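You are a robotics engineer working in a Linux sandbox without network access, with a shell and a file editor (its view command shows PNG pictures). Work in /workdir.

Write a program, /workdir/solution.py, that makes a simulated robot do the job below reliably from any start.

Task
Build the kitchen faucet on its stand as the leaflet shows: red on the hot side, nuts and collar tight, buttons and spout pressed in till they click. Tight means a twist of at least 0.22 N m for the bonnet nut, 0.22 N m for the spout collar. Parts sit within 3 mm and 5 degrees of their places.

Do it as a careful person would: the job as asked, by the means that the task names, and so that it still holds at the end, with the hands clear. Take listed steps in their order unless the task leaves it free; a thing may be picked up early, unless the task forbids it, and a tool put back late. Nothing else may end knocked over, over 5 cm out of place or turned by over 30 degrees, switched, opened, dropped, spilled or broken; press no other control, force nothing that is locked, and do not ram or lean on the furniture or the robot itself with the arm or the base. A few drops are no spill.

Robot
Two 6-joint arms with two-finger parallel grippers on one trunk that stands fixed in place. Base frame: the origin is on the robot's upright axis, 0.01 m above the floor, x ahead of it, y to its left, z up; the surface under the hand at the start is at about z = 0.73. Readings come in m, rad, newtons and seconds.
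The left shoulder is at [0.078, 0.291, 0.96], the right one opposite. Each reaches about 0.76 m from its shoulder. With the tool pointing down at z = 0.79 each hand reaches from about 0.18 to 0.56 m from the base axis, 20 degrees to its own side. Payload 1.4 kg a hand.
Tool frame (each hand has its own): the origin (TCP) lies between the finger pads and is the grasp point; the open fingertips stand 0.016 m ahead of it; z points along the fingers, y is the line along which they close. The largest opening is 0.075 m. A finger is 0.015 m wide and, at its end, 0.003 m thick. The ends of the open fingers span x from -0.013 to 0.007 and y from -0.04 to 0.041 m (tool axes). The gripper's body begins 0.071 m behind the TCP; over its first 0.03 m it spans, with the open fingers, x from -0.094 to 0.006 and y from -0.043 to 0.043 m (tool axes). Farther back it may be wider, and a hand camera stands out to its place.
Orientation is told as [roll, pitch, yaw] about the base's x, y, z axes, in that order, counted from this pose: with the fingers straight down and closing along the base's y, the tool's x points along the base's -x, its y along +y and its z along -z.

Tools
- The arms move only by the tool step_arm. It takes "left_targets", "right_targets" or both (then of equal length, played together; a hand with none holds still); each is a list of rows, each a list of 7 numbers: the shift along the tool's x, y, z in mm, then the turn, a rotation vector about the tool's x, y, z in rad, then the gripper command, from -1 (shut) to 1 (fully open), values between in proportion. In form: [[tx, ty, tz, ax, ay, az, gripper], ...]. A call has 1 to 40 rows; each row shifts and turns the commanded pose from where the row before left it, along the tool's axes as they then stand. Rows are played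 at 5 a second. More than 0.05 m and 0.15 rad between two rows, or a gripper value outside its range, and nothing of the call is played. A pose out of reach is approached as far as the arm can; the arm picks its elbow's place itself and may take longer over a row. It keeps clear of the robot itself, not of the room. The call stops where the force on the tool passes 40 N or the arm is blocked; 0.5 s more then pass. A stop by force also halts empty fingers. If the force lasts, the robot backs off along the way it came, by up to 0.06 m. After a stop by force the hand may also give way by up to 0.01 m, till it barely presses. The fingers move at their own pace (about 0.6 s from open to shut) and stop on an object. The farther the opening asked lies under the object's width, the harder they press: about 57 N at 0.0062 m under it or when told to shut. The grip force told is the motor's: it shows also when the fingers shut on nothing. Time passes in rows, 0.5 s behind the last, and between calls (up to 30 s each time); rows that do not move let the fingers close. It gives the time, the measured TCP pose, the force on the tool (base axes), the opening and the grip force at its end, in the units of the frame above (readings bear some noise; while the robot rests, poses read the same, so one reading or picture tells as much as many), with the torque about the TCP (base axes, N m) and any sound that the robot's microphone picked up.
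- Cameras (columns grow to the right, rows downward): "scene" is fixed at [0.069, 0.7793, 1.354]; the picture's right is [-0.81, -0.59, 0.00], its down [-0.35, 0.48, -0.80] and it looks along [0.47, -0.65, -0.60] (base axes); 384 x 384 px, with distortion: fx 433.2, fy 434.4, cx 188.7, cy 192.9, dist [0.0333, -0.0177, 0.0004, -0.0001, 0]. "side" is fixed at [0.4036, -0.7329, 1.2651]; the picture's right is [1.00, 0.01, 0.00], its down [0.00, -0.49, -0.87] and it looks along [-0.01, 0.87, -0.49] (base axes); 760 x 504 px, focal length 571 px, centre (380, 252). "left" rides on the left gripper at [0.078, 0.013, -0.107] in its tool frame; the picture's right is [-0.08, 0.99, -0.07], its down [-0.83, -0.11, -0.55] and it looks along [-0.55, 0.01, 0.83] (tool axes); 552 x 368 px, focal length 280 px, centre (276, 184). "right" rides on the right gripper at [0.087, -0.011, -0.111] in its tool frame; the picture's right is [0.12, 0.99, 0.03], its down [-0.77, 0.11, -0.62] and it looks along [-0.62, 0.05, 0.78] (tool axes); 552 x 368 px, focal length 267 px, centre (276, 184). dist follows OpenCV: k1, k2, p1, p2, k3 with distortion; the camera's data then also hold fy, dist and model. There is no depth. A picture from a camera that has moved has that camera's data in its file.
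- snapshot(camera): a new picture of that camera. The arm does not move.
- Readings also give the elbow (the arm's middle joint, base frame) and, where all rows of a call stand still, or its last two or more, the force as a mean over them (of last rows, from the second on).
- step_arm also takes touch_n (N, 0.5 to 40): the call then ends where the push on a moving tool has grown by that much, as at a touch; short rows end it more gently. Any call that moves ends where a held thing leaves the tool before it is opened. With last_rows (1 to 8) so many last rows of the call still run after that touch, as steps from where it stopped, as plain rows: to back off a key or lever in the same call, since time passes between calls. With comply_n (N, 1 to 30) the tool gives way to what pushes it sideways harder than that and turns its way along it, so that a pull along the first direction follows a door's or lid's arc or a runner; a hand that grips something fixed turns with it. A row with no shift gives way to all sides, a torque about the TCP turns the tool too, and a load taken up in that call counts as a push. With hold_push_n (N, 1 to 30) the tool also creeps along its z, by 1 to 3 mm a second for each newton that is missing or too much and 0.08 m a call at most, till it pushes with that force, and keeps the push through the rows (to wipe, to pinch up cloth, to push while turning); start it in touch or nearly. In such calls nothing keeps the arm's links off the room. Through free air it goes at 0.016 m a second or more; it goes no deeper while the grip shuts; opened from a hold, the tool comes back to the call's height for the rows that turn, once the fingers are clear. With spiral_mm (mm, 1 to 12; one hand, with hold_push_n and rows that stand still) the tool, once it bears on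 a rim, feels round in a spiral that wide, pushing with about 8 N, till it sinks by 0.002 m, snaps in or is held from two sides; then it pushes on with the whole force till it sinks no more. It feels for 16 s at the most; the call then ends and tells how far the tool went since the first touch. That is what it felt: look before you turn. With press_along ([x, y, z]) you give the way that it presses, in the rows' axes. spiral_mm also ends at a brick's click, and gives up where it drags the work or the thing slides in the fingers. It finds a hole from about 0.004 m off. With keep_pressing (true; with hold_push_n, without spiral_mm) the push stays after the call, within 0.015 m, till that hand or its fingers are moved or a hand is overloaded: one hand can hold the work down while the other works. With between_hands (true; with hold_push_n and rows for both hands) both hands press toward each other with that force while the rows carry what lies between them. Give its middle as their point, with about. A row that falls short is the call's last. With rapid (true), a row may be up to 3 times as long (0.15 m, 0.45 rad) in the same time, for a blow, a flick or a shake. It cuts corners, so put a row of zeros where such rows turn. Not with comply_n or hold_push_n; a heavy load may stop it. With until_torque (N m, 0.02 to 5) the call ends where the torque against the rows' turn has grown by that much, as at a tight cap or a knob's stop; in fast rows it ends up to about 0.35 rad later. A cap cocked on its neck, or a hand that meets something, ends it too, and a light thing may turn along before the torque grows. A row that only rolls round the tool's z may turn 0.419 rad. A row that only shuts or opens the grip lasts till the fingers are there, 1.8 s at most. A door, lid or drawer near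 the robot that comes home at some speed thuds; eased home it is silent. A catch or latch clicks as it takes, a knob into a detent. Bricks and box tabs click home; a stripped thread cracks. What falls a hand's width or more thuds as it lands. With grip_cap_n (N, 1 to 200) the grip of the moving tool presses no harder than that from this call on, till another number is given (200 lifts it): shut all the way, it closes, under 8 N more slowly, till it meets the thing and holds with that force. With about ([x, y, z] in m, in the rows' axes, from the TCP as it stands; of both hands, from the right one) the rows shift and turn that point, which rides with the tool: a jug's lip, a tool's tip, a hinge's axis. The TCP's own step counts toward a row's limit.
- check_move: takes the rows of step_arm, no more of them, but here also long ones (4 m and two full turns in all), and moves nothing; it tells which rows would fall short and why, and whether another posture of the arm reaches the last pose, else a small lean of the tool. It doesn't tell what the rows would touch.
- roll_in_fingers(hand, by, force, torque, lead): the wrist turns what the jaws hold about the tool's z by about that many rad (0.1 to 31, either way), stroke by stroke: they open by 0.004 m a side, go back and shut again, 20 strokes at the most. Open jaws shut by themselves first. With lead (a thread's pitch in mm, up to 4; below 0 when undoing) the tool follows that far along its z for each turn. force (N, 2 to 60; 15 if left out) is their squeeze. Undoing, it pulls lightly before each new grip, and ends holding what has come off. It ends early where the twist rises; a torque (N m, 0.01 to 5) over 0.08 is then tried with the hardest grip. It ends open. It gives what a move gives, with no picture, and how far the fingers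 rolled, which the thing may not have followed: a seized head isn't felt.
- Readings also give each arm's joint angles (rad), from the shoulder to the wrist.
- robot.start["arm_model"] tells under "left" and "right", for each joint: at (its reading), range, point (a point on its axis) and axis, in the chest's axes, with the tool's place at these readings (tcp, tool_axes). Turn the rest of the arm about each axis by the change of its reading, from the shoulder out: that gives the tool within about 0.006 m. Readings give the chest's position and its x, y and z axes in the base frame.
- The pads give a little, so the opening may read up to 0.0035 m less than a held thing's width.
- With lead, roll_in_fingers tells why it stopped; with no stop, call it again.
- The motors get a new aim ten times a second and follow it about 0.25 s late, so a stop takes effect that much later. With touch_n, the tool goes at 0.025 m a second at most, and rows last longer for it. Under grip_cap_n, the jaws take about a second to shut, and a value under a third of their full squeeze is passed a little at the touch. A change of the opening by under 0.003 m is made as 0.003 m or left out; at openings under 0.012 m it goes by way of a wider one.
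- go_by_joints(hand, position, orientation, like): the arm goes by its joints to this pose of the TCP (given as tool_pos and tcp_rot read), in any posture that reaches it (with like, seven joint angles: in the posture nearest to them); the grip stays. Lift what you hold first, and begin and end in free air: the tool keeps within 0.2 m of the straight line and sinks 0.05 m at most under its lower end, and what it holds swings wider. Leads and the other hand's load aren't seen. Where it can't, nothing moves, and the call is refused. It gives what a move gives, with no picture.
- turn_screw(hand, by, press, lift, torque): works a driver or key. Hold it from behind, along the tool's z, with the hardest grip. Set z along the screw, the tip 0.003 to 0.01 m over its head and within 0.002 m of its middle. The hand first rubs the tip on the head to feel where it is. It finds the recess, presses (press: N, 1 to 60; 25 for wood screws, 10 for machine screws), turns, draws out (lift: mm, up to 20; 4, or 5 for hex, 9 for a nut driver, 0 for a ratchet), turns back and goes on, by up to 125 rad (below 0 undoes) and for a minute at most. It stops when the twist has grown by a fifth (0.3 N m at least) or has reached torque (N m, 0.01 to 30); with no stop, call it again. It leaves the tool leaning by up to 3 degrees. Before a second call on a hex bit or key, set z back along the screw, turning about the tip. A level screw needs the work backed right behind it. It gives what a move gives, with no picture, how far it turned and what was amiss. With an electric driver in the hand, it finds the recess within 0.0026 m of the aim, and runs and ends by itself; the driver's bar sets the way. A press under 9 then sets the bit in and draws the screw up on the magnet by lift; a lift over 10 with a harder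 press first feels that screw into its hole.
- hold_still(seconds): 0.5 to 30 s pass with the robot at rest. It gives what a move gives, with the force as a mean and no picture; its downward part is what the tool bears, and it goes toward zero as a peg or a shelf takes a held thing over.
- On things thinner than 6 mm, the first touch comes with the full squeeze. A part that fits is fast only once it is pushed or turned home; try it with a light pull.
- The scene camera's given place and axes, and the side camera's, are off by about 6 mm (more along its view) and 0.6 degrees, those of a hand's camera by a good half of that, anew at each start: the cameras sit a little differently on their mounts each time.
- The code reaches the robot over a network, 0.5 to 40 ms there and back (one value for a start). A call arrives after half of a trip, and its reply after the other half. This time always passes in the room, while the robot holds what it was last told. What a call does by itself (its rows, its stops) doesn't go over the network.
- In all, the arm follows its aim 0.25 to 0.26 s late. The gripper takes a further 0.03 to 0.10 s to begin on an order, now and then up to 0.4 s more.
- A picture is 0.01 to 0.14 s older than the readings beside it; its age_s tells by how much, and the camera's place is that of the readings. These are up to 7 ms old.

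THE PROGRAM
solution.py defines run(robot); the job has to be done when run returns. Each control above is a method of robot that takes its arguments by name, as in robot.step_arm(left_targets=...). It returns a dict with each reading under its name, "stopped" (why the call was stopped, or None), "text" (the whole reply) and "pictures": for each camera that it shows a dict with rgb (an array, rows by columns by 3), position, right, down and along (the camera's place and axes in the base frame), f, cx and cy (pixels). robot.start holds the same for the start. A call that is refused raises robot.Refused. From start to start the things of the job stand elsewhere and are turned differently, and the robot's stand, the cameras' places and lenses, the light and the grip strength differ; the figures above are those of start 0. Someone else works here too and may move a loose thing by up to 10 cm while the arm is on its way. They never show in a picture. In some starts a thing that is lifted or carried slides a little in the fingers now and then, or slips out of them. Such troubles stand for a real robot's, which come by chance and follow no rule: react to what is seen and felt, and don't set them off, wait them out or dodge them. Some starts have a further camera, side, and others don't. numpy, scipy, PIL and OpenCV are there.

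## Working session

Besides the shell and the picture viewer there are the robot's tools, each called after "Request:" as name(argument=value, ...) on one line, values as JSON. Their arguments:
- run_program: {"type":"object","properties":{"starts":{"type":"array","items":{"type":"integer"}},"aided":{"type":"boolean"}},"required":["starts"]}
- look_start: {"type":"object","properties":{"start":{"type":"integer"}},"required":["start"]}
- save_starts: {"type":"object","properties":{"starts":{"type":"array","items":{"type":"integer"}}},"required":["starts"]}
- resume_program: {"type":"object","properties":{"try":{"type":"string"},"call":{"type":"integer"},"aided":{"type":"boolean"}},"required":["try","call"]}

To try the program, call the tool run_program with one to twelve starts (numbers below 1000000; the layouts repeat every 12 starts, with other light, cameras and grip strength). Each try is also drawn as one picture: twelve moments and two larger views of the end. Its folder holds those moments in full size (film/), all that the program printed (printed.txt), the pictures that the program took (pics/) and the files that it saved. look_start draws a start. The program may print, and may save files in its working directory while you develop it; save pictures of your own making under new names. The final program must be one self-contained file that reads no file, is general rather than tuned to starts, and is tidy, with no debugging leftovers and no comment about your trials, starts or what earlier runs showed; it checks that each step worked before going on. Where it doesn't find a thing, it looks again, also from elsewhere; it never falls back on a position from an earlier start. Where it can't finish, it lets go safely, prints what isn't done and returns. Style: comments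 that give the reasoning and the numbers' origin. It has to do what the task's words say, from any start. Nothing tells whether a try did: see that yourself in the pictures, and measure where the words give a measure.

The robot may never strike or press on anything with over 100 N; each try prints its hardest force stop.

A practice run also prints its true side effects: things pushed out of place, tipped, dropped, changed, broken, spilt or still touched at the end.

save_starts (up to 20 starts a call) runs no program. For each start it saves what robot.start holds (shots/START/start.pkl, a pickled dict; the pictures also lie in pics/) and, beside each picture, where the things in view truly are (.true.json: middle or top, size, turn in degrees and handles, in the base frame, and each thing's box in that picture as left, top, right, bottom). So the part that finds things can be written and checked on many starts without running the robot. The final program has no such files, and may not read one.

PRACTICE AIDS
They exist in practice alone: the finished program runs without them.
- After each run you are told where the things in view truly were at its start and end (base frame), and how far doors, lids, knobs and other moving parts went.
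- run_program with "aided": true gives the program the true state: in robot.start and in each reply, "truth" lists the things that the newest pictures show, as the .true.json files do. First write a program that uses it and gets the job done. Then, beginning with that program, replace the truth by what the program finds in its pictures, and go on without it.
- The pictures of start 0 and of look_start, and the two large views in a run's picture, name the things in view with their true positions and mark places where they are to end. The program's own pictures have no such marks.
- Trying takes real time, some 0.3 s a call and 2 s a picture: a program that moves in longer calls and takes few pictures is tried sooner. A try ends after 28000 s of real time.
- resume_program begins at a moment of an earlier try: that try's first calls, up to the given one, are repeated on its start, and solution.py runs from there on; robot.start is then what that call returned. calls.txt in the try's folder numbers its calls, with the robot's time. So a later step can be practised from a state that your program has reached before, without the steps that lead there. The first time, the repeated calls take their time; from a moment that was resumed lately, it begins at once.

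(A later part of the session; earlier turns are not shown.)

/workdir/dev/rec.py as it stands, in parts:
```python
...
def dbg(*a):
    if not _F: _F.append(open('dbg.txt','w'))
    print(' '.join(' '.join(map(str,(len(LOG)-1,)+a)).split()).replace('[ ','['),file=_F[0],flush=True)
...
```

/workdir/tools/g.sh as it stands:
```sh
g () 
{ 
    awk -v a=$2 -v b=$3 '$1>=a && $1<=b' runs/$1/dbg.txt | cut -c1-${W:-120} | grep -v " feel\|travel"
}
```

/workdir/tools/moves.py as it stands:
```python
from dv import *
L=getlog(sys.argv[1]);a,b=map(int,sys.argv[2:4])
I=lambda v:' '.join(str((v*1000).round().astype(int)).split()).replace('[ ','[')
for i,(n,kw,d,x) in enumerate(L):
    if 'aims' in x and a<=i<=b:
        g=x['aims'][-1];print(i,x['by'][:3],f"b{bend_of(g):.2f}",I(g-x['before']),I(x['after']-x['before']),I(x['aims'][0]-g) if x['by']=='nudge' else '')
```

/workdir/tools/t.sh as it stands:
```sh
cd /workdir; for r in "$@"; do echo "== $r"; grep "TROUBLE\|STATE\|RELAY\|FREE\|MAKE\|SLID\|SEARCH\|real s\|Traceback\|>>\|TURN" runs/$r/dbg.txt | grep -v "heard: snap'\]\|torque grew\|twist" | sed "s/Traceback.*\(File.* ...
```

Request:
run_program(starts=[108,109,110,111,115], aided=true)

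```text
start 108: the program ran to its end; ended at 1627 s after 846 calls; force stops 0; side effects: none; picture: runs/047_start108/film.png
truly, at the start (base frame, m): deck plate middle [0.591, 0.14, 0.748], turned -79.0 degrees; hot cartridge middle [0.318, 0.411, 0.761], turned 73.0 degrees; trim bell middle [0.548, -0.078, 0.747], turned -118.0 degrees; faucet lever middle [0.342, 0.079, 0.738], turned 149.0 degrees; cold cartridge middle [0.525, 0.473, 0.761], turned -48.0 degrees; trim bell middle [0.397, -0.263, 0.747], turned 13.0 degrees; faucet lever middle [0.37, -0.053, 0.738], turned 108.0 degrees; bonnet nut middle [0.229, 0.372, 0.739], turned -168.0 degrees; hot button middle [0.532, 0.294, 0.736], turned -15.0 degrees; bonnet nut middle [0.386, 0.131, 0.739], turned -21.0 degrees; cold button middle [0.486, 0.432, 0.736], turned -110.0 degrees; spout collar middle [0.408, 0.36, 0.743], turned -81.0 degrees; gooseneck spout middle [0.637, -0.205, 0.821], turned -173.0 degrees
truly, at the end (base frame, m): deck plate middle [0.476, 0.143, 0.778], turned -82.0 degrees; hot cartridge middle [0.463, 0.243, 0.808], turned 96.0 degrees; trim bell middle [0.462, 0.243, 0.8], turned -65.0 degrees; faucet lever middle [0.46, 0.268, 0.825], turned 97.0 degrees; cold cartridge middle [0.489, 0.042, 0.808], turned -82.0 degrees; trim bell middle [0.489, 0.042, 0.8], turned 55.0 degrees; faucet lever middle [0.493, 0.017, 0.825], turned -82.0 degrees; bonnet nut middle [0.463, 0.243, 0.798], turned -175.0 degrees; hot button middle [0.463, 0.243, 0.84], turned -127.0 degrees; bonnet nut middle [0.489, 0.042, 0.798], turned -86.0 degrees; cold button middle [0.489, 0.042, 0.84], turned 153.0 degrees; spout collar middle [0.476, 0.142, 0.797], turned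 -152.0 degrees; gooseneck spout middle [0.423, 0.136, 0.873], turned -84.0 degrees
The faucet is built.

start 109: the program ran to its end; ended at 1823 s after 960 calls; force stops 0; side effects: none; picture: runs/047_start109/film.png
truly, at the start (base frame, m): deck plate middle [0.61, 0.041, 0.752], turned -86.0 degrees; hot cartridge middle [0.429, 0.2, 0.765], turned -2.0 degrees; trim bell middle [0.409, 0.427, 0.751], turned 92.0 degrees; faucet lever middle [0.658, -0.171, 0.742], turned -84.0 degrees; cold cartridge middle [0.384, 0.283, 0.765], turned -174.0 degrees; trim bell middle [0.438, -0.297, 0.751], turned 77.0 degrees; faucet lever middle [0.35, 0.061, 0.742], turned 110.0 degrees; bonnet nut middle [0.697, 0.403, 0.743], turned 101.0 degrees; hot button middle [0.474, 0.266, 0.74], turned 54.0 degrees; bonnet nut middle [0.5, 0.318, 0.743], turned 116.0 degrees; cold button middle [0.447, 0.291, 0.74], turned -150.0 degrees; spout collar middle [0.39, -0.174, 0.747], turned -42.0 degrees; gooseneck spout middle [0.571, -0.304, 0.825], turned 175.0 degrees
truly, at the end (base frame, m): deck plate middle [0.487, 0.071, 0.782], turned -95.0 degrees; hot cartridge middle [0.497, 0.171, 0.813], turned -97.0 degrees; trim bell middle [0.496, 0.171, 0.805], turned 28.0 degrees; faucet lever middle [0.477, -0.056, 0.83], turned -95.0 degrees; trim bell middle [0.479, -0.032, 0.805], turned 104.0 degrees; faucet lever middle [0.5, 0.196, 0.83], turned 83.0 degrees; bonnet nut middle [0.497, 0.171, 0.802], turned 48.0 degrees; hot button middle [0.497, 0.171, 0.844], turned -130.0 degrees; bonnet nut middle [0.48, -0.031, 0.802], turned 84.0 degrees; cold button middle [0.479, -0.031, 0.844], turned 161.0 degrees; spout collar middle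 [0.488, 0.07, 0.801], turned -25.0 degrees; gooseneck spout middle [0.435, 0.075, 0.877], turned -96.0 degrees
The faucet is built.

start 110: the program ran to its end; ended at 1867 s after 1016 calls; force stops 0; side effects: none; picture: runs/047_start110/film.png
truly, at the start (base frame, m): deck plate middle [0.565, 0.183, 0.757], turned -97.0 degrees; hot cartridge middle [0.387, 0.553, 0.768], turned 133.0 degrees; trim bell middle [0.497, -0.162, 0.755], turned -3.0 degrees; faucet lever middle [0.333, 0.168, 0.747], turned -34.0 degrees; cold cartridge middle [0.475, 0.51, 0.768], turned -83.0 degrees; trim bell middle [0.464, -0.018, 0.755], turned -14.0 degrees; faucet lever middle [0.723, -0.144, 0.747], turned -44.0 degrees; bonnet nut middle [0.227, 0.193, 0.748], turned 27.0 degrees; hot button middle [0.5, 0.36, 0.745], turned 147.0 degrees; bonnet nut middle [0.405, 0.403, 0.748], turned -30.0 degrees; cold button middle [0.581, 0.462, 0.745], turned -129.0 degrees; spout collar middle [0.304, 0.454, 0.752], turned 69.0 degrees; gooseneck spout middle [0.594, -0.168, 0.826], turned -175.0 degrees
truly, at the end (base frame, m): deck plate middle [0.448, 0.188, 0.785], turned 95.0 degrees; hot cartridge middle [0.438, 0.284, 0.814], turned 95.0 degrees; trim bell middle [0.454, 0.093, 0.806], turned 6.0 degrees; faucet lever middle [0.436, 0.308, 0.83], turned 95.0 degrees; cold cartridge middle [0.455, 0.093, 0.814], turned -85.0 degrees; trim bell middle [0.438, 0.285, 0.806], turned -176.0 degrees; faucet lever middle [0.457, 0.069, 0.83], turned -85.0 degrees; bonnet nut middle [0.455, 0.093, 0.804], turned -111.0 degrees; hot button middle [0.438, 0.284, 0.843], turned 47.0 degrees; bonnet nut middle [0.438, 0.284, 0.804], turned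 -156.0 degrees; cold button middle [0.455, 0.093, 0.843], turned 132.0 degrees; spout collar middle [0.447, 0.189, 0.803], turned -102.0 degrees; gooseneck spout middle [0.396, 0.184, 0.874], turned -85.0 degrees
The faucet is built.

start 111: the program ran to its end; ended at 1720 s after 913 calls; force stops 0; side effects: none; picture: runs/047_start111/film.png
truly, at the start (base frame, m): deck plate middle [0.531, 0.289, 0.752], turned -90.0 degrees; hot cartridge middle [0.607, 0.372, 0.765], turned 170.0 degrees; trim bell middle [0.672, 0.035, 0.751], turned 127.0 degrees; faucet lever middle [0.314, 0.079, 0.742], turned -91.0 degrees; cold cartridge middle [0.43, 0.639, 0.765], turned 96.0 degrees; trim bell middle [0.441, -0.047, 0.751], turned 40.0 degrees; faucet lever middle [0.415, 0.04, 0.742], turned 138.0 degrees; bonnet nut middle [0.342, 0.565, 0.743], turned 118.0 degrees; hot button middle [0.369, 0.496, 0.74], turned -111.0 degrees; bonnet nut middle [0.286, 0.497, 0.743], turned 91.0 degrees; spout collar middle [0.513, 0.659, 0.747], turned -130.0 degrees; gooseneck spout middle [0.581, -0.045, 0.826], turned -170.0 degrees
truly, at the end (base frame, m): deck plate middle [0.403, 0.293, 0.782], turned -80.0 degrees; hot cartridge middle [0.386, 0.394, 0.813], turned 98.0 degrees; trim bell middle [0.387, 0.395, 0.805], turned -175.0 degrees; faucet lever middle [0.382, 0.42, 0.83], turned 98.0 degrees; cold cartridge middle [0.422, 0.194, 0.813], turned 98.0 degrees; trim bell middle [0.422, 0.195, 0.805], turned 52.0 degrees; faucet lever middle [0.425, 0.169, 0.83], turned -82.0 degrees; bonnet nut middle [0.386, 0.394, 0.802], turned 79.0 degrees; hot button middle [0.386, 0.394, 0.844], turned -101.0 degrees; bonnet nut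 middle [0.422, 0.194, 0.802], turned 28.0 degrees; cold button middle [0.422, 0.194, 0.844], turned -25.0 degrees; spout collar middle [0.404, 0.294, 0.801], turned 172.0 degrees; gooseneck spout middle [0.351, 0.285, 0.877], turned -80.0 degrees
The faucet is built.

start 115: the program ran to its end; ended at 1758 s after 979 calls; force stops 0; side effects: none; picture: runs/047_start115/film.png
truly, at the start (base frame, m): deck plate middle [0.642, 0.163, 0.748], turned -106.0 degrees; hot cartridge middle [0.305, 0.312, 0.761], turned 32.0 degrees; trim bell middle [0.403, -0.267, 0.747], turned -63.0 degrees; faucet lever middle [0.484, -0.065, 0.738], turned -160.0 degrees; cold cartridge middle [0.417, 0.324, 0.761], turned -42.0 degrees; trim bell middle [0.713, -0.056, 0.747], turned -67.0 degrees; faucet lever middle [0.427, 0.136, 0.738], turned -99.0 degrees; bonnet nut middle [0.507, 0.425, 0.739], turned 148.0 degrees; hot button middle [0.536, 0.507, 0.736], turned 69.0 degrees; bonnet nut middle [0.408, 0.391, 0.739], turned -39.0 degrees; cold button middle [0.677, 0.365, 0.736], turned 146.0 degrees; spout collar middle [0.362, 0.2, 0.743], turned 5.0 degrees; gooseneck spout middle [0.603, -0.183, 0.821], turned 176.0 degrees
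truly, at the end (base frame, m): deck plate middle [0.514, 0.188, 0.778], turned -94.0 degrees; hot cartridge middle [0.522, 0.29, 0.809], turned 84.0 degrees; trim bell middle [0.507, 0.089, 0.801], turned 3.0 degrees; faucet lever middle [0.506, 0.064, 0.826], turned -94.0 degrees; cold cartridge middle [0.507, 0.089, 0.809], turned -95.0 degrees; trim bell middle [0.521, 0.289, 0.801], turned 16.0 degrees; faucet lever middle [0.524, 0.316, 0.826], turned 84.0 degrees; bonnet nut middle [0.522, 0.29, 0.798], turned -73.0 degrees; hot button middle [0.522, 0.29, 0.84], turned -24.0 degrees; bonnet nut middle [0.508, 0.089, 0.798], turned 98.0 degrees; cold button middle [0.507, 0.089, 0.84], turned 97.0 degrees; spout collar middle [0.515, 0.19, 0.797], turned 160.0 degrees; gooseneck spout middle [0.462, 0.193, 0.873], turned -94.0 degrees
The faucet is built.
```

```bash
cd /workdir; W=130 tools/t.sh $(ls runs | tail -5) | grep -v "SLID \|SEARCH"
```

```text
== 047_start108
65 #0 109 #1 143 #2 183 #3 281 #4 395 #5 495 #6 495 RELAY [300. 184.] right 25 0.0 0.6
551 #7 587 #8 619 #9 619 RELAY [300. 56.] left 15 0.0 0.9
671 #10 671 FREE 1.3 left 27 [5.2 19.3 0. ] 0.97
684 SLIDE [5.2 19.3 0. ] [3.1 18.2 0. ]
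718 #11 754 #12 846 real s 1806
== 047_start109
65 #0 65 RELAY [493.9 118.6] left 25 3.3 8.9
124 #1 124 RELAY [508. 408.] left 50 1.4 2.3
184 #2 245 #3 245 RELAY [508. 408.] left 40 4.2 1.0
374 #4 496 #5 578 >> ["left hand out of reach, approached as far as the arm can: row 1 (row 1: the arm can't take that pose from this posture; s
592 #6 624 #7 658 #8 691 #9 691 MAKE WAY 3.0 right 55 -70.0
710 RELAY [444. -216.] right 50 2.0 0.7
805 #10 841 #11 869 #12 960 real s 2052
== 047_start110
65 #0 142 #1 173 #2 207 #3 311 #4 501 #5 607 #6 644 #7 680 #8 714 #9 714 MAKE WAY 4.4 right 65 70.0
734 RELAY [412. -72.] right 50 2.2 0.8
763 TROUBLE the hand does not get to the lever
766 RELAY [412. -72.] right 50 5.5 0.8
817 #10 828 TROUBLE the red button is not where it was
882 #11 910 #12 984 TROUBLE the hand does not get to the spout
1016 real s 2018
== 047_start111
65 #0 98 #1 143 #2 193 #3 299 #4 399 #5 492 #6 492 RELAY [348. 584.] left 55 0.9 0.5
542 #7 552 TROUBLE the bell is not where it was
608 #8 644 #9 678 #10 709 #11 709 FREE 1.1 left 17 [19.7 3.4 0. ] 1.01
722 SLIDE [19.7 3.4 0. ] [20.6 3.9 0. ]
761 TROUBLE the hand does not get to the blue button
801 #12 913 real s 1890
== 047_start115
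65 #0 65 RELAY [510.5 240.7] left 35 3.5 8.5
121 #1 164 #2 210 #3 307 #4 407 #5 420 >> ['stopped in row 7 (left hand): the held thing left the tool; the commanded pose is now the measured one']
420 TROUBLE stopped in row 7 (left hand): the held thing left the tool; the commanded pose is now the measured one
513 #6 513 RELAY [348. -40.] right 55 2.3 0.5
584 #7 584 RELAY [348. -40.] right 0 0.0 1.0
638 #8 638 RELAY [316. 104.] left 50 3.2 0.6
723 #9 761 #10 797 #11 797 RELAY [348. 376.] left 35 5.1 3.3
871 #12 979 real s 1940
```

```bash
cd /workdir; cat > /tmp/tw.py <<'E'
import re,sys,numpy as np
for run in sys.argv[1:]:
    out=[];T=[]
    for l in open(f'/workdir/runs/{run}/dbg.txt'):
        if ' TWIST ' in l:
            n=list(map(float,re.findall(r'-?[\d.]+',l)));T.append(n)
        if 'STATE' in l and T:
            free=[t[2] for t in T[:-3]] or [0];lag=[t[8] for t in T[:-3]] or [0]
            out.append(f'n{len(T)} free {np.median(free):.2f}/{max(free):.2f}({np.median(lag):.0f}) end {T[-1][2]:.2f}({T[-1][8]:.0f})');T=[]
    print(run[-3:],' | '.join(out))
E
python3 /tmp/tw.py $(ls runs | tail -10); grep -il crack runs/*/dbg.txt; cat runs/*/dbg.txt | awk '/ TWIST /{print $4}' | sort -n | tail -3 | tr '\n' ' '
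```

```text
101 n9 free 0.08/0.13(-20) end 0.67(-67) | n7 free 0.08/0.10(-22) end 0.69(-76) | n8 free 0.09/0.10(-24) end 0.52(-60)
104 n6 free 0.07/0.08(-21) end 0.77(-77) | n6 free 0.09/0.09(-19) end 0.60(-77) | n6 free 0.10/0.11(-16) end 0.71(-88)
105 n7 free 0.09/0.10(-21) end 0.88(-99) | n7 free 0.07/0.08(-19) end 0.79(-87) | n7 free 0.07/0.11(-17) end 0.89(-103)
106 n7 free 0.07/0.14(-23) end 0.85(-94) | n8 free 0.08/0.11(-25) end 0.58(-68) | n7 free 0.08/0.13(-18) end 1.05(-112)
107 n7 free 0.09/0.10(-21) end 0.49(-63) | n7 free 0.08/0.08(-21) end 0.40(-50) | n7 free 0.07/0.08(-24) end 0.88(-94)
108 n7 free 0.08/0.09(-26) end 0.73(-83) | n7 free 0.08/0.11(-20) end 0.68(-69) | n7 free 0.08/0.11(-19) end 1.18(-124)
109 n7 free 0.07/0.13(-27) end 0.41(-53) | n10 free 0.10/0.15(-26) end 0.59(-56) | n7 free 0.10/0.12(-30) end 0.60(-59)
110 n7 free 0.06/0.09(-20) end 0.84(-91) | n19 free 0.07/0.10(-18) end 0.57(-68) | n9 free 0.08/0.10(-19) end 0.55(-63)
111 n8 free 0.08/0.09(-18) end 0.80(-84) | n6 free 0.09/0.10(-16) end 0.45(-54) | n7 free 0.08/0.09(-16) end 0.60(-65)
115 n6 free 0.10/0.10(-17) end 0.74(-82) | n7 free 0.08/0.08(-16) end 0.74(-82) | n6 free 0.07/0.08(-15) end 1.05(-108)
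1.12 1.12 1.18 
```

```bash
cd /workdir; . tools/g.sh; g 047_start110 734 780 | cut -c1-110; g 047_start110 945 1000 | cut -c1-110; g 047_start111 722 775 | cut -c1-110; ./py tools/moves.py 047_start111 727 742 | cut -c1-170
```

```text
734 PART lever inf None
734 RELAY [412. -72.] right 50 2.2 0.8
738 loose lever 0.38 [3.1 2.7 9.8 6. 0.2 5.3]
742 loose lever 0.35 [1.3 -1.2 -1. -9.9 8.1 16.3]
742 pick miss [2.2 -1.1 -0.8 -14.1 12.3 14.9]
748 loose lever 0.34 [1.1 -2.9 1.4 2.7 -1.5 34.6]
748 pick miss [-2.2 -4.4 -3. -7.7 22.3 28.4]
757 loose lever 0.36 [3.7 -0.8 0.3 -0.3 8.4 44.4]
757 pick miss [2.6 -1.6 -0.5 -5.3 12.6 39.8]
763 loose lever 0.38 [3.3 3.1 -0.5 1.3 -3.1 63.1]
763 pick miss [5.8 1.4 3.2 -5.6 -9.3 52.5]
763 TROUBLE the hand does not get to the lever
766 PART lever inf None
766 RELAY [412. -72.] right 50 5.5 0.8
769 loose lever 0.42 [-7.7 -1.4 -5.3 3.1 -12.2 -163.2]
773 loose lever 0.37 [0.9 1.7 -0.3 0.7 9.3 -6. ]
773 pick miss [0.4 1.1 -1.7 -6. 8.8 -7. ]
774 width 0.0343 0.035755665857141294
775 lift [0. 0. 20.] [-2.6 -2.8 12.9]
776 held 0.41 [-0.2 -0.1 -0.1 -0.3 43.1 -5.2]
949 look 0.50 0.41 h 29.3 [-0.9 -0.8] [-7 3 0]
949 ACROSS 0.49 0.47 0.5 [0.1 0.1 -0.8 20.3 -0.1 32.4] 0.3 -0.33
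949 ACROSS 0.47 0.52 0.8 [0.8 -0.4 -0.1 9.7 -13.7 -16.9] -0.0 -0.06
951 look 0.51 0.40 h 19.7 [0.3 0.5] [4 -6 0]
951 DIP 24 -4.3 0.8 ('T', 400, 209, 70, -114.0, 0)
953 look 0.48 0.40 h 8.9 [-0.1 0.4] [-5 3 0]
955 look 0.49 0.42 h 2.0 [-0.6 0.3] [0 0 0]
966 SIDE 0.48 [1.6 -1.3 1.7 -11.5 -60.1 -510.4] ('T', 398, 210, 49, -113.0, 2)
966 PART spout 1.5 ('left', 5)
969 loose spout 0.53 [-6.2 0.6 -2.8 12.7 84. 21.6]
973 loose spout 0.62 [-1.6 -3. 1.4 -31.1 -5. -7.6]
973 pick miss [-3.4 0.1 -0. -34.3 -7.8 -6. ]
979 loose spout 0.45 [2.4 3.9 -0.3 30.9 -10.3 1.3]
979 pick miss [0.9 0.4 0.1 23.4 -37.7 4.2]
982 loose spout 0.57 [-9.3 -8.3 -4. -61.3 34.3 -1.8]
982 pick miss [-6.1 -2.4 -5.8 -61. 11.2 -2.4]
984 loose spout 0.53 [14.2 6.3 6.5 41.8 -74.4 4.6]
984 pick miss [6.3 1.5 8.2 26.5 -99.1 6.6]
984 TROUBLE the hand does not get to the spout
987 PART spout 3.3 ('left', 5)
990 loose spout 0.62 [-5.7 -2.8 -2.4 -4.2 32.7 -11.1]
993 loose spout 0.49 [-0.3 2.7 -1.1 23.7 11.4 3.9]
993 pick miss [2.7 -2.2 -2. 18. 9.9 4.1]
995 loose spout 0.62 [-1.4 -2.7 0.7 -18.8 10. -8.3]
995 pick miss [-0.6 -0.2 1.6 -8.3 30.6 -7.7]
996 width 0.0185 0.01825420835864582
997 look 0.48 0.55 h -4.3 [4. 1.1] [24 3 0]
999 look 0.52 0.50 h -1.8 [3.9 1.3] [-10 -11 0]
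999 SWING -0.4 ('T', 395, 182, 50, -85.0, 2)
1000 >> step_arm ['heard: snap']
722 SLIDE [19.7 3.4 0. ] [20.6 3.9 0. ]
723 loose blue button 0.69 [-2.5 0.1 1.4 2.8 -1. -0.5]
723 PART blue button 3.4 ('left', 5)
726 loose blue button 0.69 [2.4 -0.3 -0. -1.5 -1.3 0.6]
734 loose blue button 0.61 [0.1 0.3 -1.3 -0.3 2.8 -0. ]
734 pick miss [2.4 0.7 -11. 2.9 -10. 2.1]
743 loose blue button 0.60 [-0.1 1.4 -0.5 1.4 -0.7 -0.2]
743 pick miss [1.1 0.4 -10.9 4.7 -6.3 -2.3]
752 loose blue button 0.65 [0. -0.9 0.4 -1.3 -2.1 -0.2]
752 pick miss [0.4 -1.8 -10.3 2.4 -18. -2.3]
761 loose blue button 0.60 [-0.3 -0.3 -1.2 0. 1.6 -0.1]
761 pick miss [4.5 -0.6 -9.9 5.5 -14.1 -1. ]
761 TROUBLE the hand does not get to the blue button
764 PART blue button 3.6 ('left', -5)
767 loose blue button 0.72 [-1.9 -0.9 2. 1.5 -0.6 -0. ]
775 loose blue button 0.64 [1.7 -0.1 -0.6 -0.7 -0. -0.3]
775 pick miss [1.8 -0.8 -1.5 2.5 -0.5 -2.7]
727 fol b1.11 [0 40 8 -51 -5 3] [0 37 16 -52 -5 6] 
728 fol b1.13 [0 43 13 -59 0 -3] [0 31 10 -39 0 -6] 
729 nud b1.13 [0 15 0 -25 0 4] [0 0 0 0 0 2] [0 46 0 -19 0 19]
730 nud b1.13 [0 18 0 -28 0 2] [-1 2 -2 2 0 0] [0 48 0 -21 0 20]
731 nud b1.13 [0 19 0 -30 4 4] [1 3 -7 7 0 0] [0 50 0 -23 20 21]
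732 nud b1.12 [0 22 0 -33 2 5] [0 0 0 0 0 2] [0 52 0 -25 0 23]
733 nud b1.12 [0 24 0 -35 2 3] [0 0 0 0 0 -2] [0 54 0 -27 0 0]
735 fol b1.11 [0 -27 -14 33 1 1] [0 -28 -10 37 0 0] 
736 nud b1.11 [0 -1 0 -14 1 2] [-1 2 0 -16 0 0] [0 0 0 -24 0 0]
737 fol b1.13 [1 38 16 -47 1 1] [1 23 14 -30 -2 0] 
738 nud b1.12 [0 21 0 -24 4 1] [0 0 0 0 2 0] [0 48 0 -21 20 0]
739 nud b1.12 [0 23 0 -27 2 1] [0 2 0 0 0 0] [0 50 0 -23 20 0]
740 nud b1.12 [0 23 0 -29 3 1] [-1 0 -2 0 0 0] [0 52 0 -25 22 0]
741 nud b1.12 [0 26 0 -29 8 1] [0 0 -2 2 0 0] [0 54 0 -27 23 0]
742 nud b1.12 [0 29 0 -32 10 1] [3 3 -3 4 0 0] [0 56 0 -29 25 0]
```

```bash
cd /workdir && ls && ls src tools dev && wc -l src/* && cat tools/final.py && cat tools/build.sh
```

```text
__pycache__
dev
final.py
lib0.py
pics
py
runs
shots
sol.py
solution.py
src
start0
tools
v
dev:
m1.py
m10.py
m2.py
m3.py
m4.py
m5.py
m6.py
m7.py
m8.py
m9.py
rec.py

src:
00_head.py
10_kin.py
20_arm.py
30_shapes.py
35_parts.py
40_view.py
50_fit.py
55_calib.py
60_find.py
70_plan.py
75_move.py
80_hand.py
85_fitting.py
90_job.py

tools:
all.sh
bias.py
both.sh
build.sh
d.sh
dv.py
ed.py
expo.py
final.py
g.sh
lay.sh
lint.py
mont.py
moves.py
resume.sh
seq.py
sfm.py
starts.py
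t.sh
trk.py
    35 src/00_head.py
   125 src/10_kin.py
   230 src/20_arm.py
   149 src/30_shapes.py
    75 src/35_parts.py
   119 src/40_view.py
   256 src/50_fit.py
   116 src/55_calib.py
   398 src/60_find.py
   284 src/70_plan.py
   185 src/75_move.py
   250 src/80_hand.py
   403 src/85_fitting.py
   233 src/90_job.py
  2858 total
"src -> final.py without the development lines"
import glob,re
s=''.join(open(f).read() for f in sorted(glob.glob('/workdir/src/*.py')))
s='\n'.join(l for l in s.split('\n') if not re.match(r'\s*(dbg\(|note\(|\[note\(|self\.groups)',l))
for a,b in[('stand_merit = self.sight_stand','self.sight_stand'),('stand_merit = fit(','fit('),('merit = sight_held(self','sight_held(self'),
 ('    merit = fit(part, [view], slipping(view.tool, part, 1.2','    fit(part, [view], slipping(view.tool, part, 1.2'),
 ('''        merit, self.stand = max([(fit(stand, [view], spread(1.3, 1, 0.4, 0.3), [self.part]), stand)
                                 for stand in (self.stand, anew)], key=FIRST)
        return merit
''','''        near = spread(1.3, 1, 0.4, 0.3)
        self.stand = max(self.stand, anew, key=lambda stand: fit(stand, [view], near, [self.part]))
'''),
 ('''            merit, best = merit_slid, merit_slid - 0.06 - 0.1 * abs(swivel)
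            part.pose, arm.hold = slid.pose, inv(view.tool) @ slid.pose
    return merit
''','''            best = merit_slid - 0.06 - 0.1 * abs(swivel)
            part.pose, arm.hold = slid.pose, inv(view.tool) @ slid.pose
''')]:
    assert s.count(a)==1,a
    s=s.replace(a,b)
s=re.sub(r'\n+(# -{20,}\n# [A-Z])',r'\n\n\n\1',s).rstrip()+'\n'
assert not re.search(r'dbg\(|note\(|truth|keep\(|traceback',s)
open('/workdir/final.py','w').write(s)
for n,l in enumerate(s.split('\n'),1):
    if len(l)>100:print(n,len(l),l.strip()[:60])
cd /workdir; cat src/*.py > sol.py
if [ -n "$1" ]; then cat sol.py dev/rec.py "$@" > solution.py; else cp sol.py solution.py; fi
python3 -m py_compile solution.py
```

```bash
cd /workdir && cat src/80_hand.py
```

```text
# ---------------------------------------------------------------------------------------------
# Taking parts and setting them down
# ---------------------------------------------------------------------------------------------

def gauge(sideways, height, lean, yaw):
    """Takes a miss (shift, turn) to shares of the mm and degrees that are allowed."""
    return inv(np.sqrt(spread(sideways, height, lean, yaw)))


def within(gauge, miss):
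    return np.abs(gauge @ miss).max() < 1


def steer(arm, point, miss, gauge):
    """Nudges those joints that promise to leave least of a miss at a point; each joint that
    moves adds its scatter."""
    J, miss, options = gauge @ jacobian(arm.base, arm.q, point), gauge @ miss, []
    for used in list(product((0, 1), repeat=6))[1:]:
        A = J * used
        change = np.linalg.solve(A.T @ A + np.eye(6) / 0.1 ** 2, A.T @ miss)
        scatter = norm(A.T) * (0.7 * SCATTER + 0.1 * np.abs(change))
        options.append((norm(np.r_[A @ change - miss, scatter]), change))
    return arm.nudge(min(options, key=FIRST)[1])


def settle(arm, goal, gauge, tries=8):
    """Corrects by the readings until the tool is at a pose. False if it is held back."""
    for _ in range(tries):
        miss = gap(arm.tool, goal)
        if within(gauge, miss):
            break
        if not steer(arm, goal[:3, 3], miss, gauge):
            return False
    return within(gauge / 2.5, gap(arm.tool, goal))


def slipping(tool, part, shift, turn, roll):
    """The covariance of a held part's pose: between the pads it can only slide and swivel
    (by so many mm and degrees), or roll about its own axis."""
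    x, y, z = tool[:3, :3].T
    modes = np.array([np.r_[x * shift * MM, 0, 0, 0], np.r_[z * shift * MM, 0, 0, 0],
                      carried(part.place - tool[:3, 3]) @ np.r_[0, 0, 0, y * np.radians(turn)],
                      np.r_[0, 0, 0, part.pose[:3, 2] * np.radians(roll)]])
    droop = 0.3 + 12 * abs((part.place - tool[:3, 3]) @ y)  # a part held by its end
    return modes.T @ modes + spread(0.4, 1.5 * droop, droop, droop)


SURE_MERIT = 0.45  # close up, a fit with less may be a false one


def sight_loose(scene, arm, part, doubt):
    """Looks at a part on the table and puts it where it is seen. One fit finds it from no more
    than about 3 mm off, so there are several, from starts across the line of sight."""
    view, others, held_up = arm.look(), scene.screens(part), scene.support(part)
    least = LEAST_MERIT[part.kind]
    unsure, fits = spread(2, 2, 0.3 + (part.fallen or part.kind == "spout"), doubt), []
    level = part.pose if part.fallen else pose(part.place, UP * yaw_of(part.pose))
    # Seen from the side, the block's edge passes for the spout's flange.
    surely = 3 if held_up and part.kind == "spout" else doubt - 2
    for step in sorted(product(range(-3, 4), repeat=2), key=norm):
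        if norm(step) > surely and max(fits, key=FIRST)[0] > max(SURE_MERIT, least):
            break
        seen = part.at(pose(view.pose[:3, :2] @ step * 3.5 * MM) @ level)
        block = [under.at(lifted(seen.pose, -2 * MM)) for under in held_up if under.kind == "block"]
        merit = fit(seen, [view], unsure, others + block)
        if part.colour and not has_colour(seen, [view], others):
            merit *= 0.7
        fits.append((merit - 0.01 * norm(step), merit, seen))
    merit, seen = max(fits, key=FIRST)[1:]
    if part.kind == "cartridge":
        merit = fit_loose(seen, [view], spread(0.7, 0.7, 0.2, 4), others)
    dbg('  loose', part, f'{merit:.2f}', gap(part.pose, seen.pose) * 1000); note(view, seen)
    if merit < 0.85 * least:
        scene.lose(part)
        raise Trouble(f"the {part} is not where it was")
    change, part.pose = gap(part.pose, seen.pose), seen.pose
    if abs(change[5]) > 0.4:
        raise Trouble(f"the {part} is turned another way")


def sight_held(arm, view, others):
    """Finds the held part in a view, where it was in the fingers or where it has slid to."""
    part, hold, tips = arm.load, arm.hold, pose(0.7 * FINGERTIP[0])
    part.pose = view.tool @ hold
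    merit = best = fit(part, [view], slipping(view.tool, part, 0.7, 0.4, 1.5), others)
    slips = [(k * 0.15, 0) for k in range(-6, 7)] + [(0, k * 4 * MM) for k in (-3, -2, -1, 1, 2, 3)]
    for swivel, shift in slips if merit < SURE_MERIT else [(0, 0)]:
        slid = part.at(view.tool @ tips @ spin(1, swivel) @ inv(tips) @ hold @ pose(UP * shift))
        merit_slid = fit(slid, [view], slipping(view.tool, slid, 3, 4, 5), others)
        if merit_slid - 0.06 - 0.1 * abs(swivel) > best:
            dbg('  SLID', f'{merit:.2f} {merit_slid:.2f}', gap(part.pose, slid.pose) * 1000)
            merit, best = merit_slid, merit_slid - 0.06 - 0.1 * abs(swivel)
            part.pose, arm.hold = slid.pose, inv(view.tool) @ slid.pose
    return merit


def sight_grip(arm):
    """Finds out how the load really lies in the fingers."""
    view, part = arm.look(), arm.load
    part.pose = view.tool @ arm.hold
    merit = fit(part, [view], slipping(view.tool, part, 1.2, 0.7, 5))
    dbg('  held', f'{merit:.2f}', gap(arm.hold, inv(view.tool) @ part.pose) * 1000); note(view, part)
    arm.hold = inv(view.tool) @ part.pose
    sight_held(arm, view, ())


def grasp(scene, arm, part, grip):
    """Shuts the fingers on a part where it stands."""
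    tool, opening = best_turn(scene, arm, part, part.pose, grip, draw_out(scene, part))[1:]
    planned = inv(grip.tool)
    part.pose, arm.grip = tool @ planned, grip

    def short_by(distance):
        return grip.backed(part.pose @ grip.tool, distance)

    scene.failed_tools.append(tool)  # until it has worked
    arm.set_grip(opening, wait=False)
    travel(scene, arm, backed(arm, inverse(arm.base, tool), 0.045))
    sight_loose(scene, arm, part, 4)
    down = False
    for higher in np.array([0, 0.5, 1, 1.5]) * MM:
        if not down:  # at first, and again if a finger has come down on the part or the table
            arm.follow(arm.line(short_by(0.025)))
            settle(arm, short_by(0.025), gauge(2, 8, 2, 2), 4)
            arm.follow(arm.line(short_by(3 * MM + higher)))
        down = settle(arm, short_by(higher), gauge(1.5, 1.5, 1.5, 1.5), 5)
        sight_loose(scene, arm, part, 2)
        miss = gap(arm.tool, short_by(higher))
        dbg('  pick miss', miss * 1000)
        if within(gauge(2, 2, 2, 4), miss):
            break
    if not within(gauge(5, 5, 5, 10), miss):
        raise Trouble(f"the hand does not get to the {part}")
    hold = inv(arm.tool) @ part.pose
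    scene.things.remove(part)
    arm.set_grip(0, grip_cap_n=200)
    dbg('  width', arm.width, grip.width)
    if abs(arm.width - grip.width) > 5 * MM:
        raise Trouble(f"the fingers shut to {arm.width / MM:.0f} mm on the {part}")
    # The pads centre the part and set it square to themselves.
    arm.hold = moved(planned, gap(planned, hold) * [1, 0, 1, 0, 1, 0])
    arm.load, arm.load_width = part, arm.width
    scene.failed_tools.pop()


def pick_up(scene, arm, part, grip):
    """Lifts a part. The hand strays by some millimetres as it rises, so it edges away from
    what stands near, unless the part has to come out of a holder."""
    grasp(scene, arm, part, grip)
    start, aside = arm.tool, 0.012 * (part.kind not in ("cartridge", "plate", "spout"))
    goals = np.array([pose([x, y, draw_out(scene, part)]) @ start
                      for x, y in product((0, -aside, aside), repeat=2)])
    q = inverse(arm.base, goals)
    rooms = [min(room_along(scene, arm, each[None])[0], 0.015) if arm.slack(each) > 0 else -1
             for each in q]
    goal = goals[np.argmax(rooms)]
    for _ in range(3):
        if goal[2, 3] - arm.tool[2, 3] > 0.012:
            arm.follow(arm.line(goal), pace=0.3)
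    dbg('  lift', gap(start, goal)[:3] * 1000, gap(start, arm.tool)[:3] * 1000)
    if goal[2, 3] - arm.tool[2, 3] > 0.03:
        arm.follow(arm.line(start), pace=0.3)
        scene.things.append(part)
        let_go(arm)
        scene.failed_tools.append(start)
        raise Trouble(f"the {part} jams in its holder")
    sight_grip(arm)


def hover(scene, arm, goal, rise, exact):
    """Carries the load to so far over a pose; returns the tool's pose down there."""
    as_held = copy(arm.grip)
    as_held.tool = inv(arm.hold)
    for grip in (arm.grip, as_held):
        tool = best_turn(scene, arm, arm.load, goal, grip, rise, exact)[1]
        if tool is not None:
            tool = tool @ inv(grip.tool) @ as_held.tool
            if arm.slack(inverse(arm.base, lifted(tool, rise))) > -0.05:
                travel(scene, arm, inverse(arm.base, lifted(tool, rise)))
                return tool
    raise Trouble(f"the {arm.side} hand cannot bring the {arm.load} there")


def set_down(scene, arm, goal, exact=False):
    """Lowers the load to a place, and 5 mm more, by which the heights may be off."""
    part, tool = arm.load, hover(scene, arm, goal, 0.03, exact)
    arm.follow(arm.line(lifted(tool, 10 * MM)), pace=0.5)
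    settle(arm, lifted(tool, 10 * MM), gauge(3, 6, 1.5, 1.5), 4)
    arm.follow(arm.line(lifted(arm.tool, tool[2, 3] - arm.tool[2, 3] - 5 * MM)), pace=0.1)
    part.pose = arm.tool @ arm.hold
    if not part.fallen:
        part.pose = pose([*part.place[:2], goal[2, 3]], UP * yaw_of(part.pose))
    let_go(arm)
    scene.things.append(part)


def backed(arm, q, distance):
    """A posture with the open hand that far back on its way to a grip."""
    return (withdrawn if arm.grip and arm.grip.away[2] == -1 else raised)(arm, q, distance)


def let_go(arm):
    """Opens the fingers and draws them away."""
    arm.load = None
    arm.relax()
    arm.set_grip(arm.width + 0.014)
    arm.follow([backed(arm, arm.q, far) for far in np.linspace(0, 0.04, 5)[1:]], pace=0.5)


def slide(scene, arm, part, tool, shift):
    """Presses the shut fingertips on a part and draws it over the table. They go a little
    behind its middle, or it would tip over its leading edge."""
    to_tool = tool[:3, 3] - part.place - 3.5 * MM * unit(shift)

    def over(height):
        return pose(part.place + to_tool - tool[:3, 3] + UP * height) @ tool

    arm.grip = None
    scene.failed_tools.append(tool)  # until it has worked
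    arm.set_grip(0, wait=False)
    travel(scene, arm, raised(arm, inverse(arm.base, tool), 0.035))
    for doubt in (4, 2, 2):
        sight_loose(scene, arm, part, doubt)
        if doubt > 2:
            arm.follow(arm.line(over(7 * MM)))
        settle(arm, over(4 * MM), gauge(1.5, 3, 3, 3), 4)
    goal = over(-2 * MM)
    press = arm.effort(arm.q, -UP * 4)
    arm.follow(arm.line(goal), pace=0.1, lead=press)
    pull = arm.effort(arm.q, 2 * unit(shift))
    arm.follow(arm.line(pose(shift) @ goal), pace=0.08, lead=press + pull)
    slid = (arm.tool - goal)[:3, 3] * [1, 1, 0]
    arm.follow([raised(arm, arm.q, height) for height in (0.01, 0.02, 0.03)], pace=0.5)
    part.pose = pose(slid) @ part.pose
    dbg('SLIDE', shift * 1000, slid * 1000)
    sight_loose(scene, arm, part, 5)
    scene.failed_tools.pop()


def swivel(scene, arm, spout, grip, turn):
    """Turns the spout where it stands."""
    place = spout.place
    grasp(scene, arm, spout, grip)
    upright = pose((arm.tool @ arm.hold)[:3, 3])
    arm.follow([q for q in inverse(arm.base, upright @ spin(2, np.linspace(0, turn, 9)[1:])
                                   @ inv(upright) @ arm.tool) if arm.slack(q) > -0.1], pace=0.4)
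    spout.pose = pose(place, UP * yaw_of(arm.tool @ arm.hold))
    scene.things.append(spout)
    let_go(arm)
```

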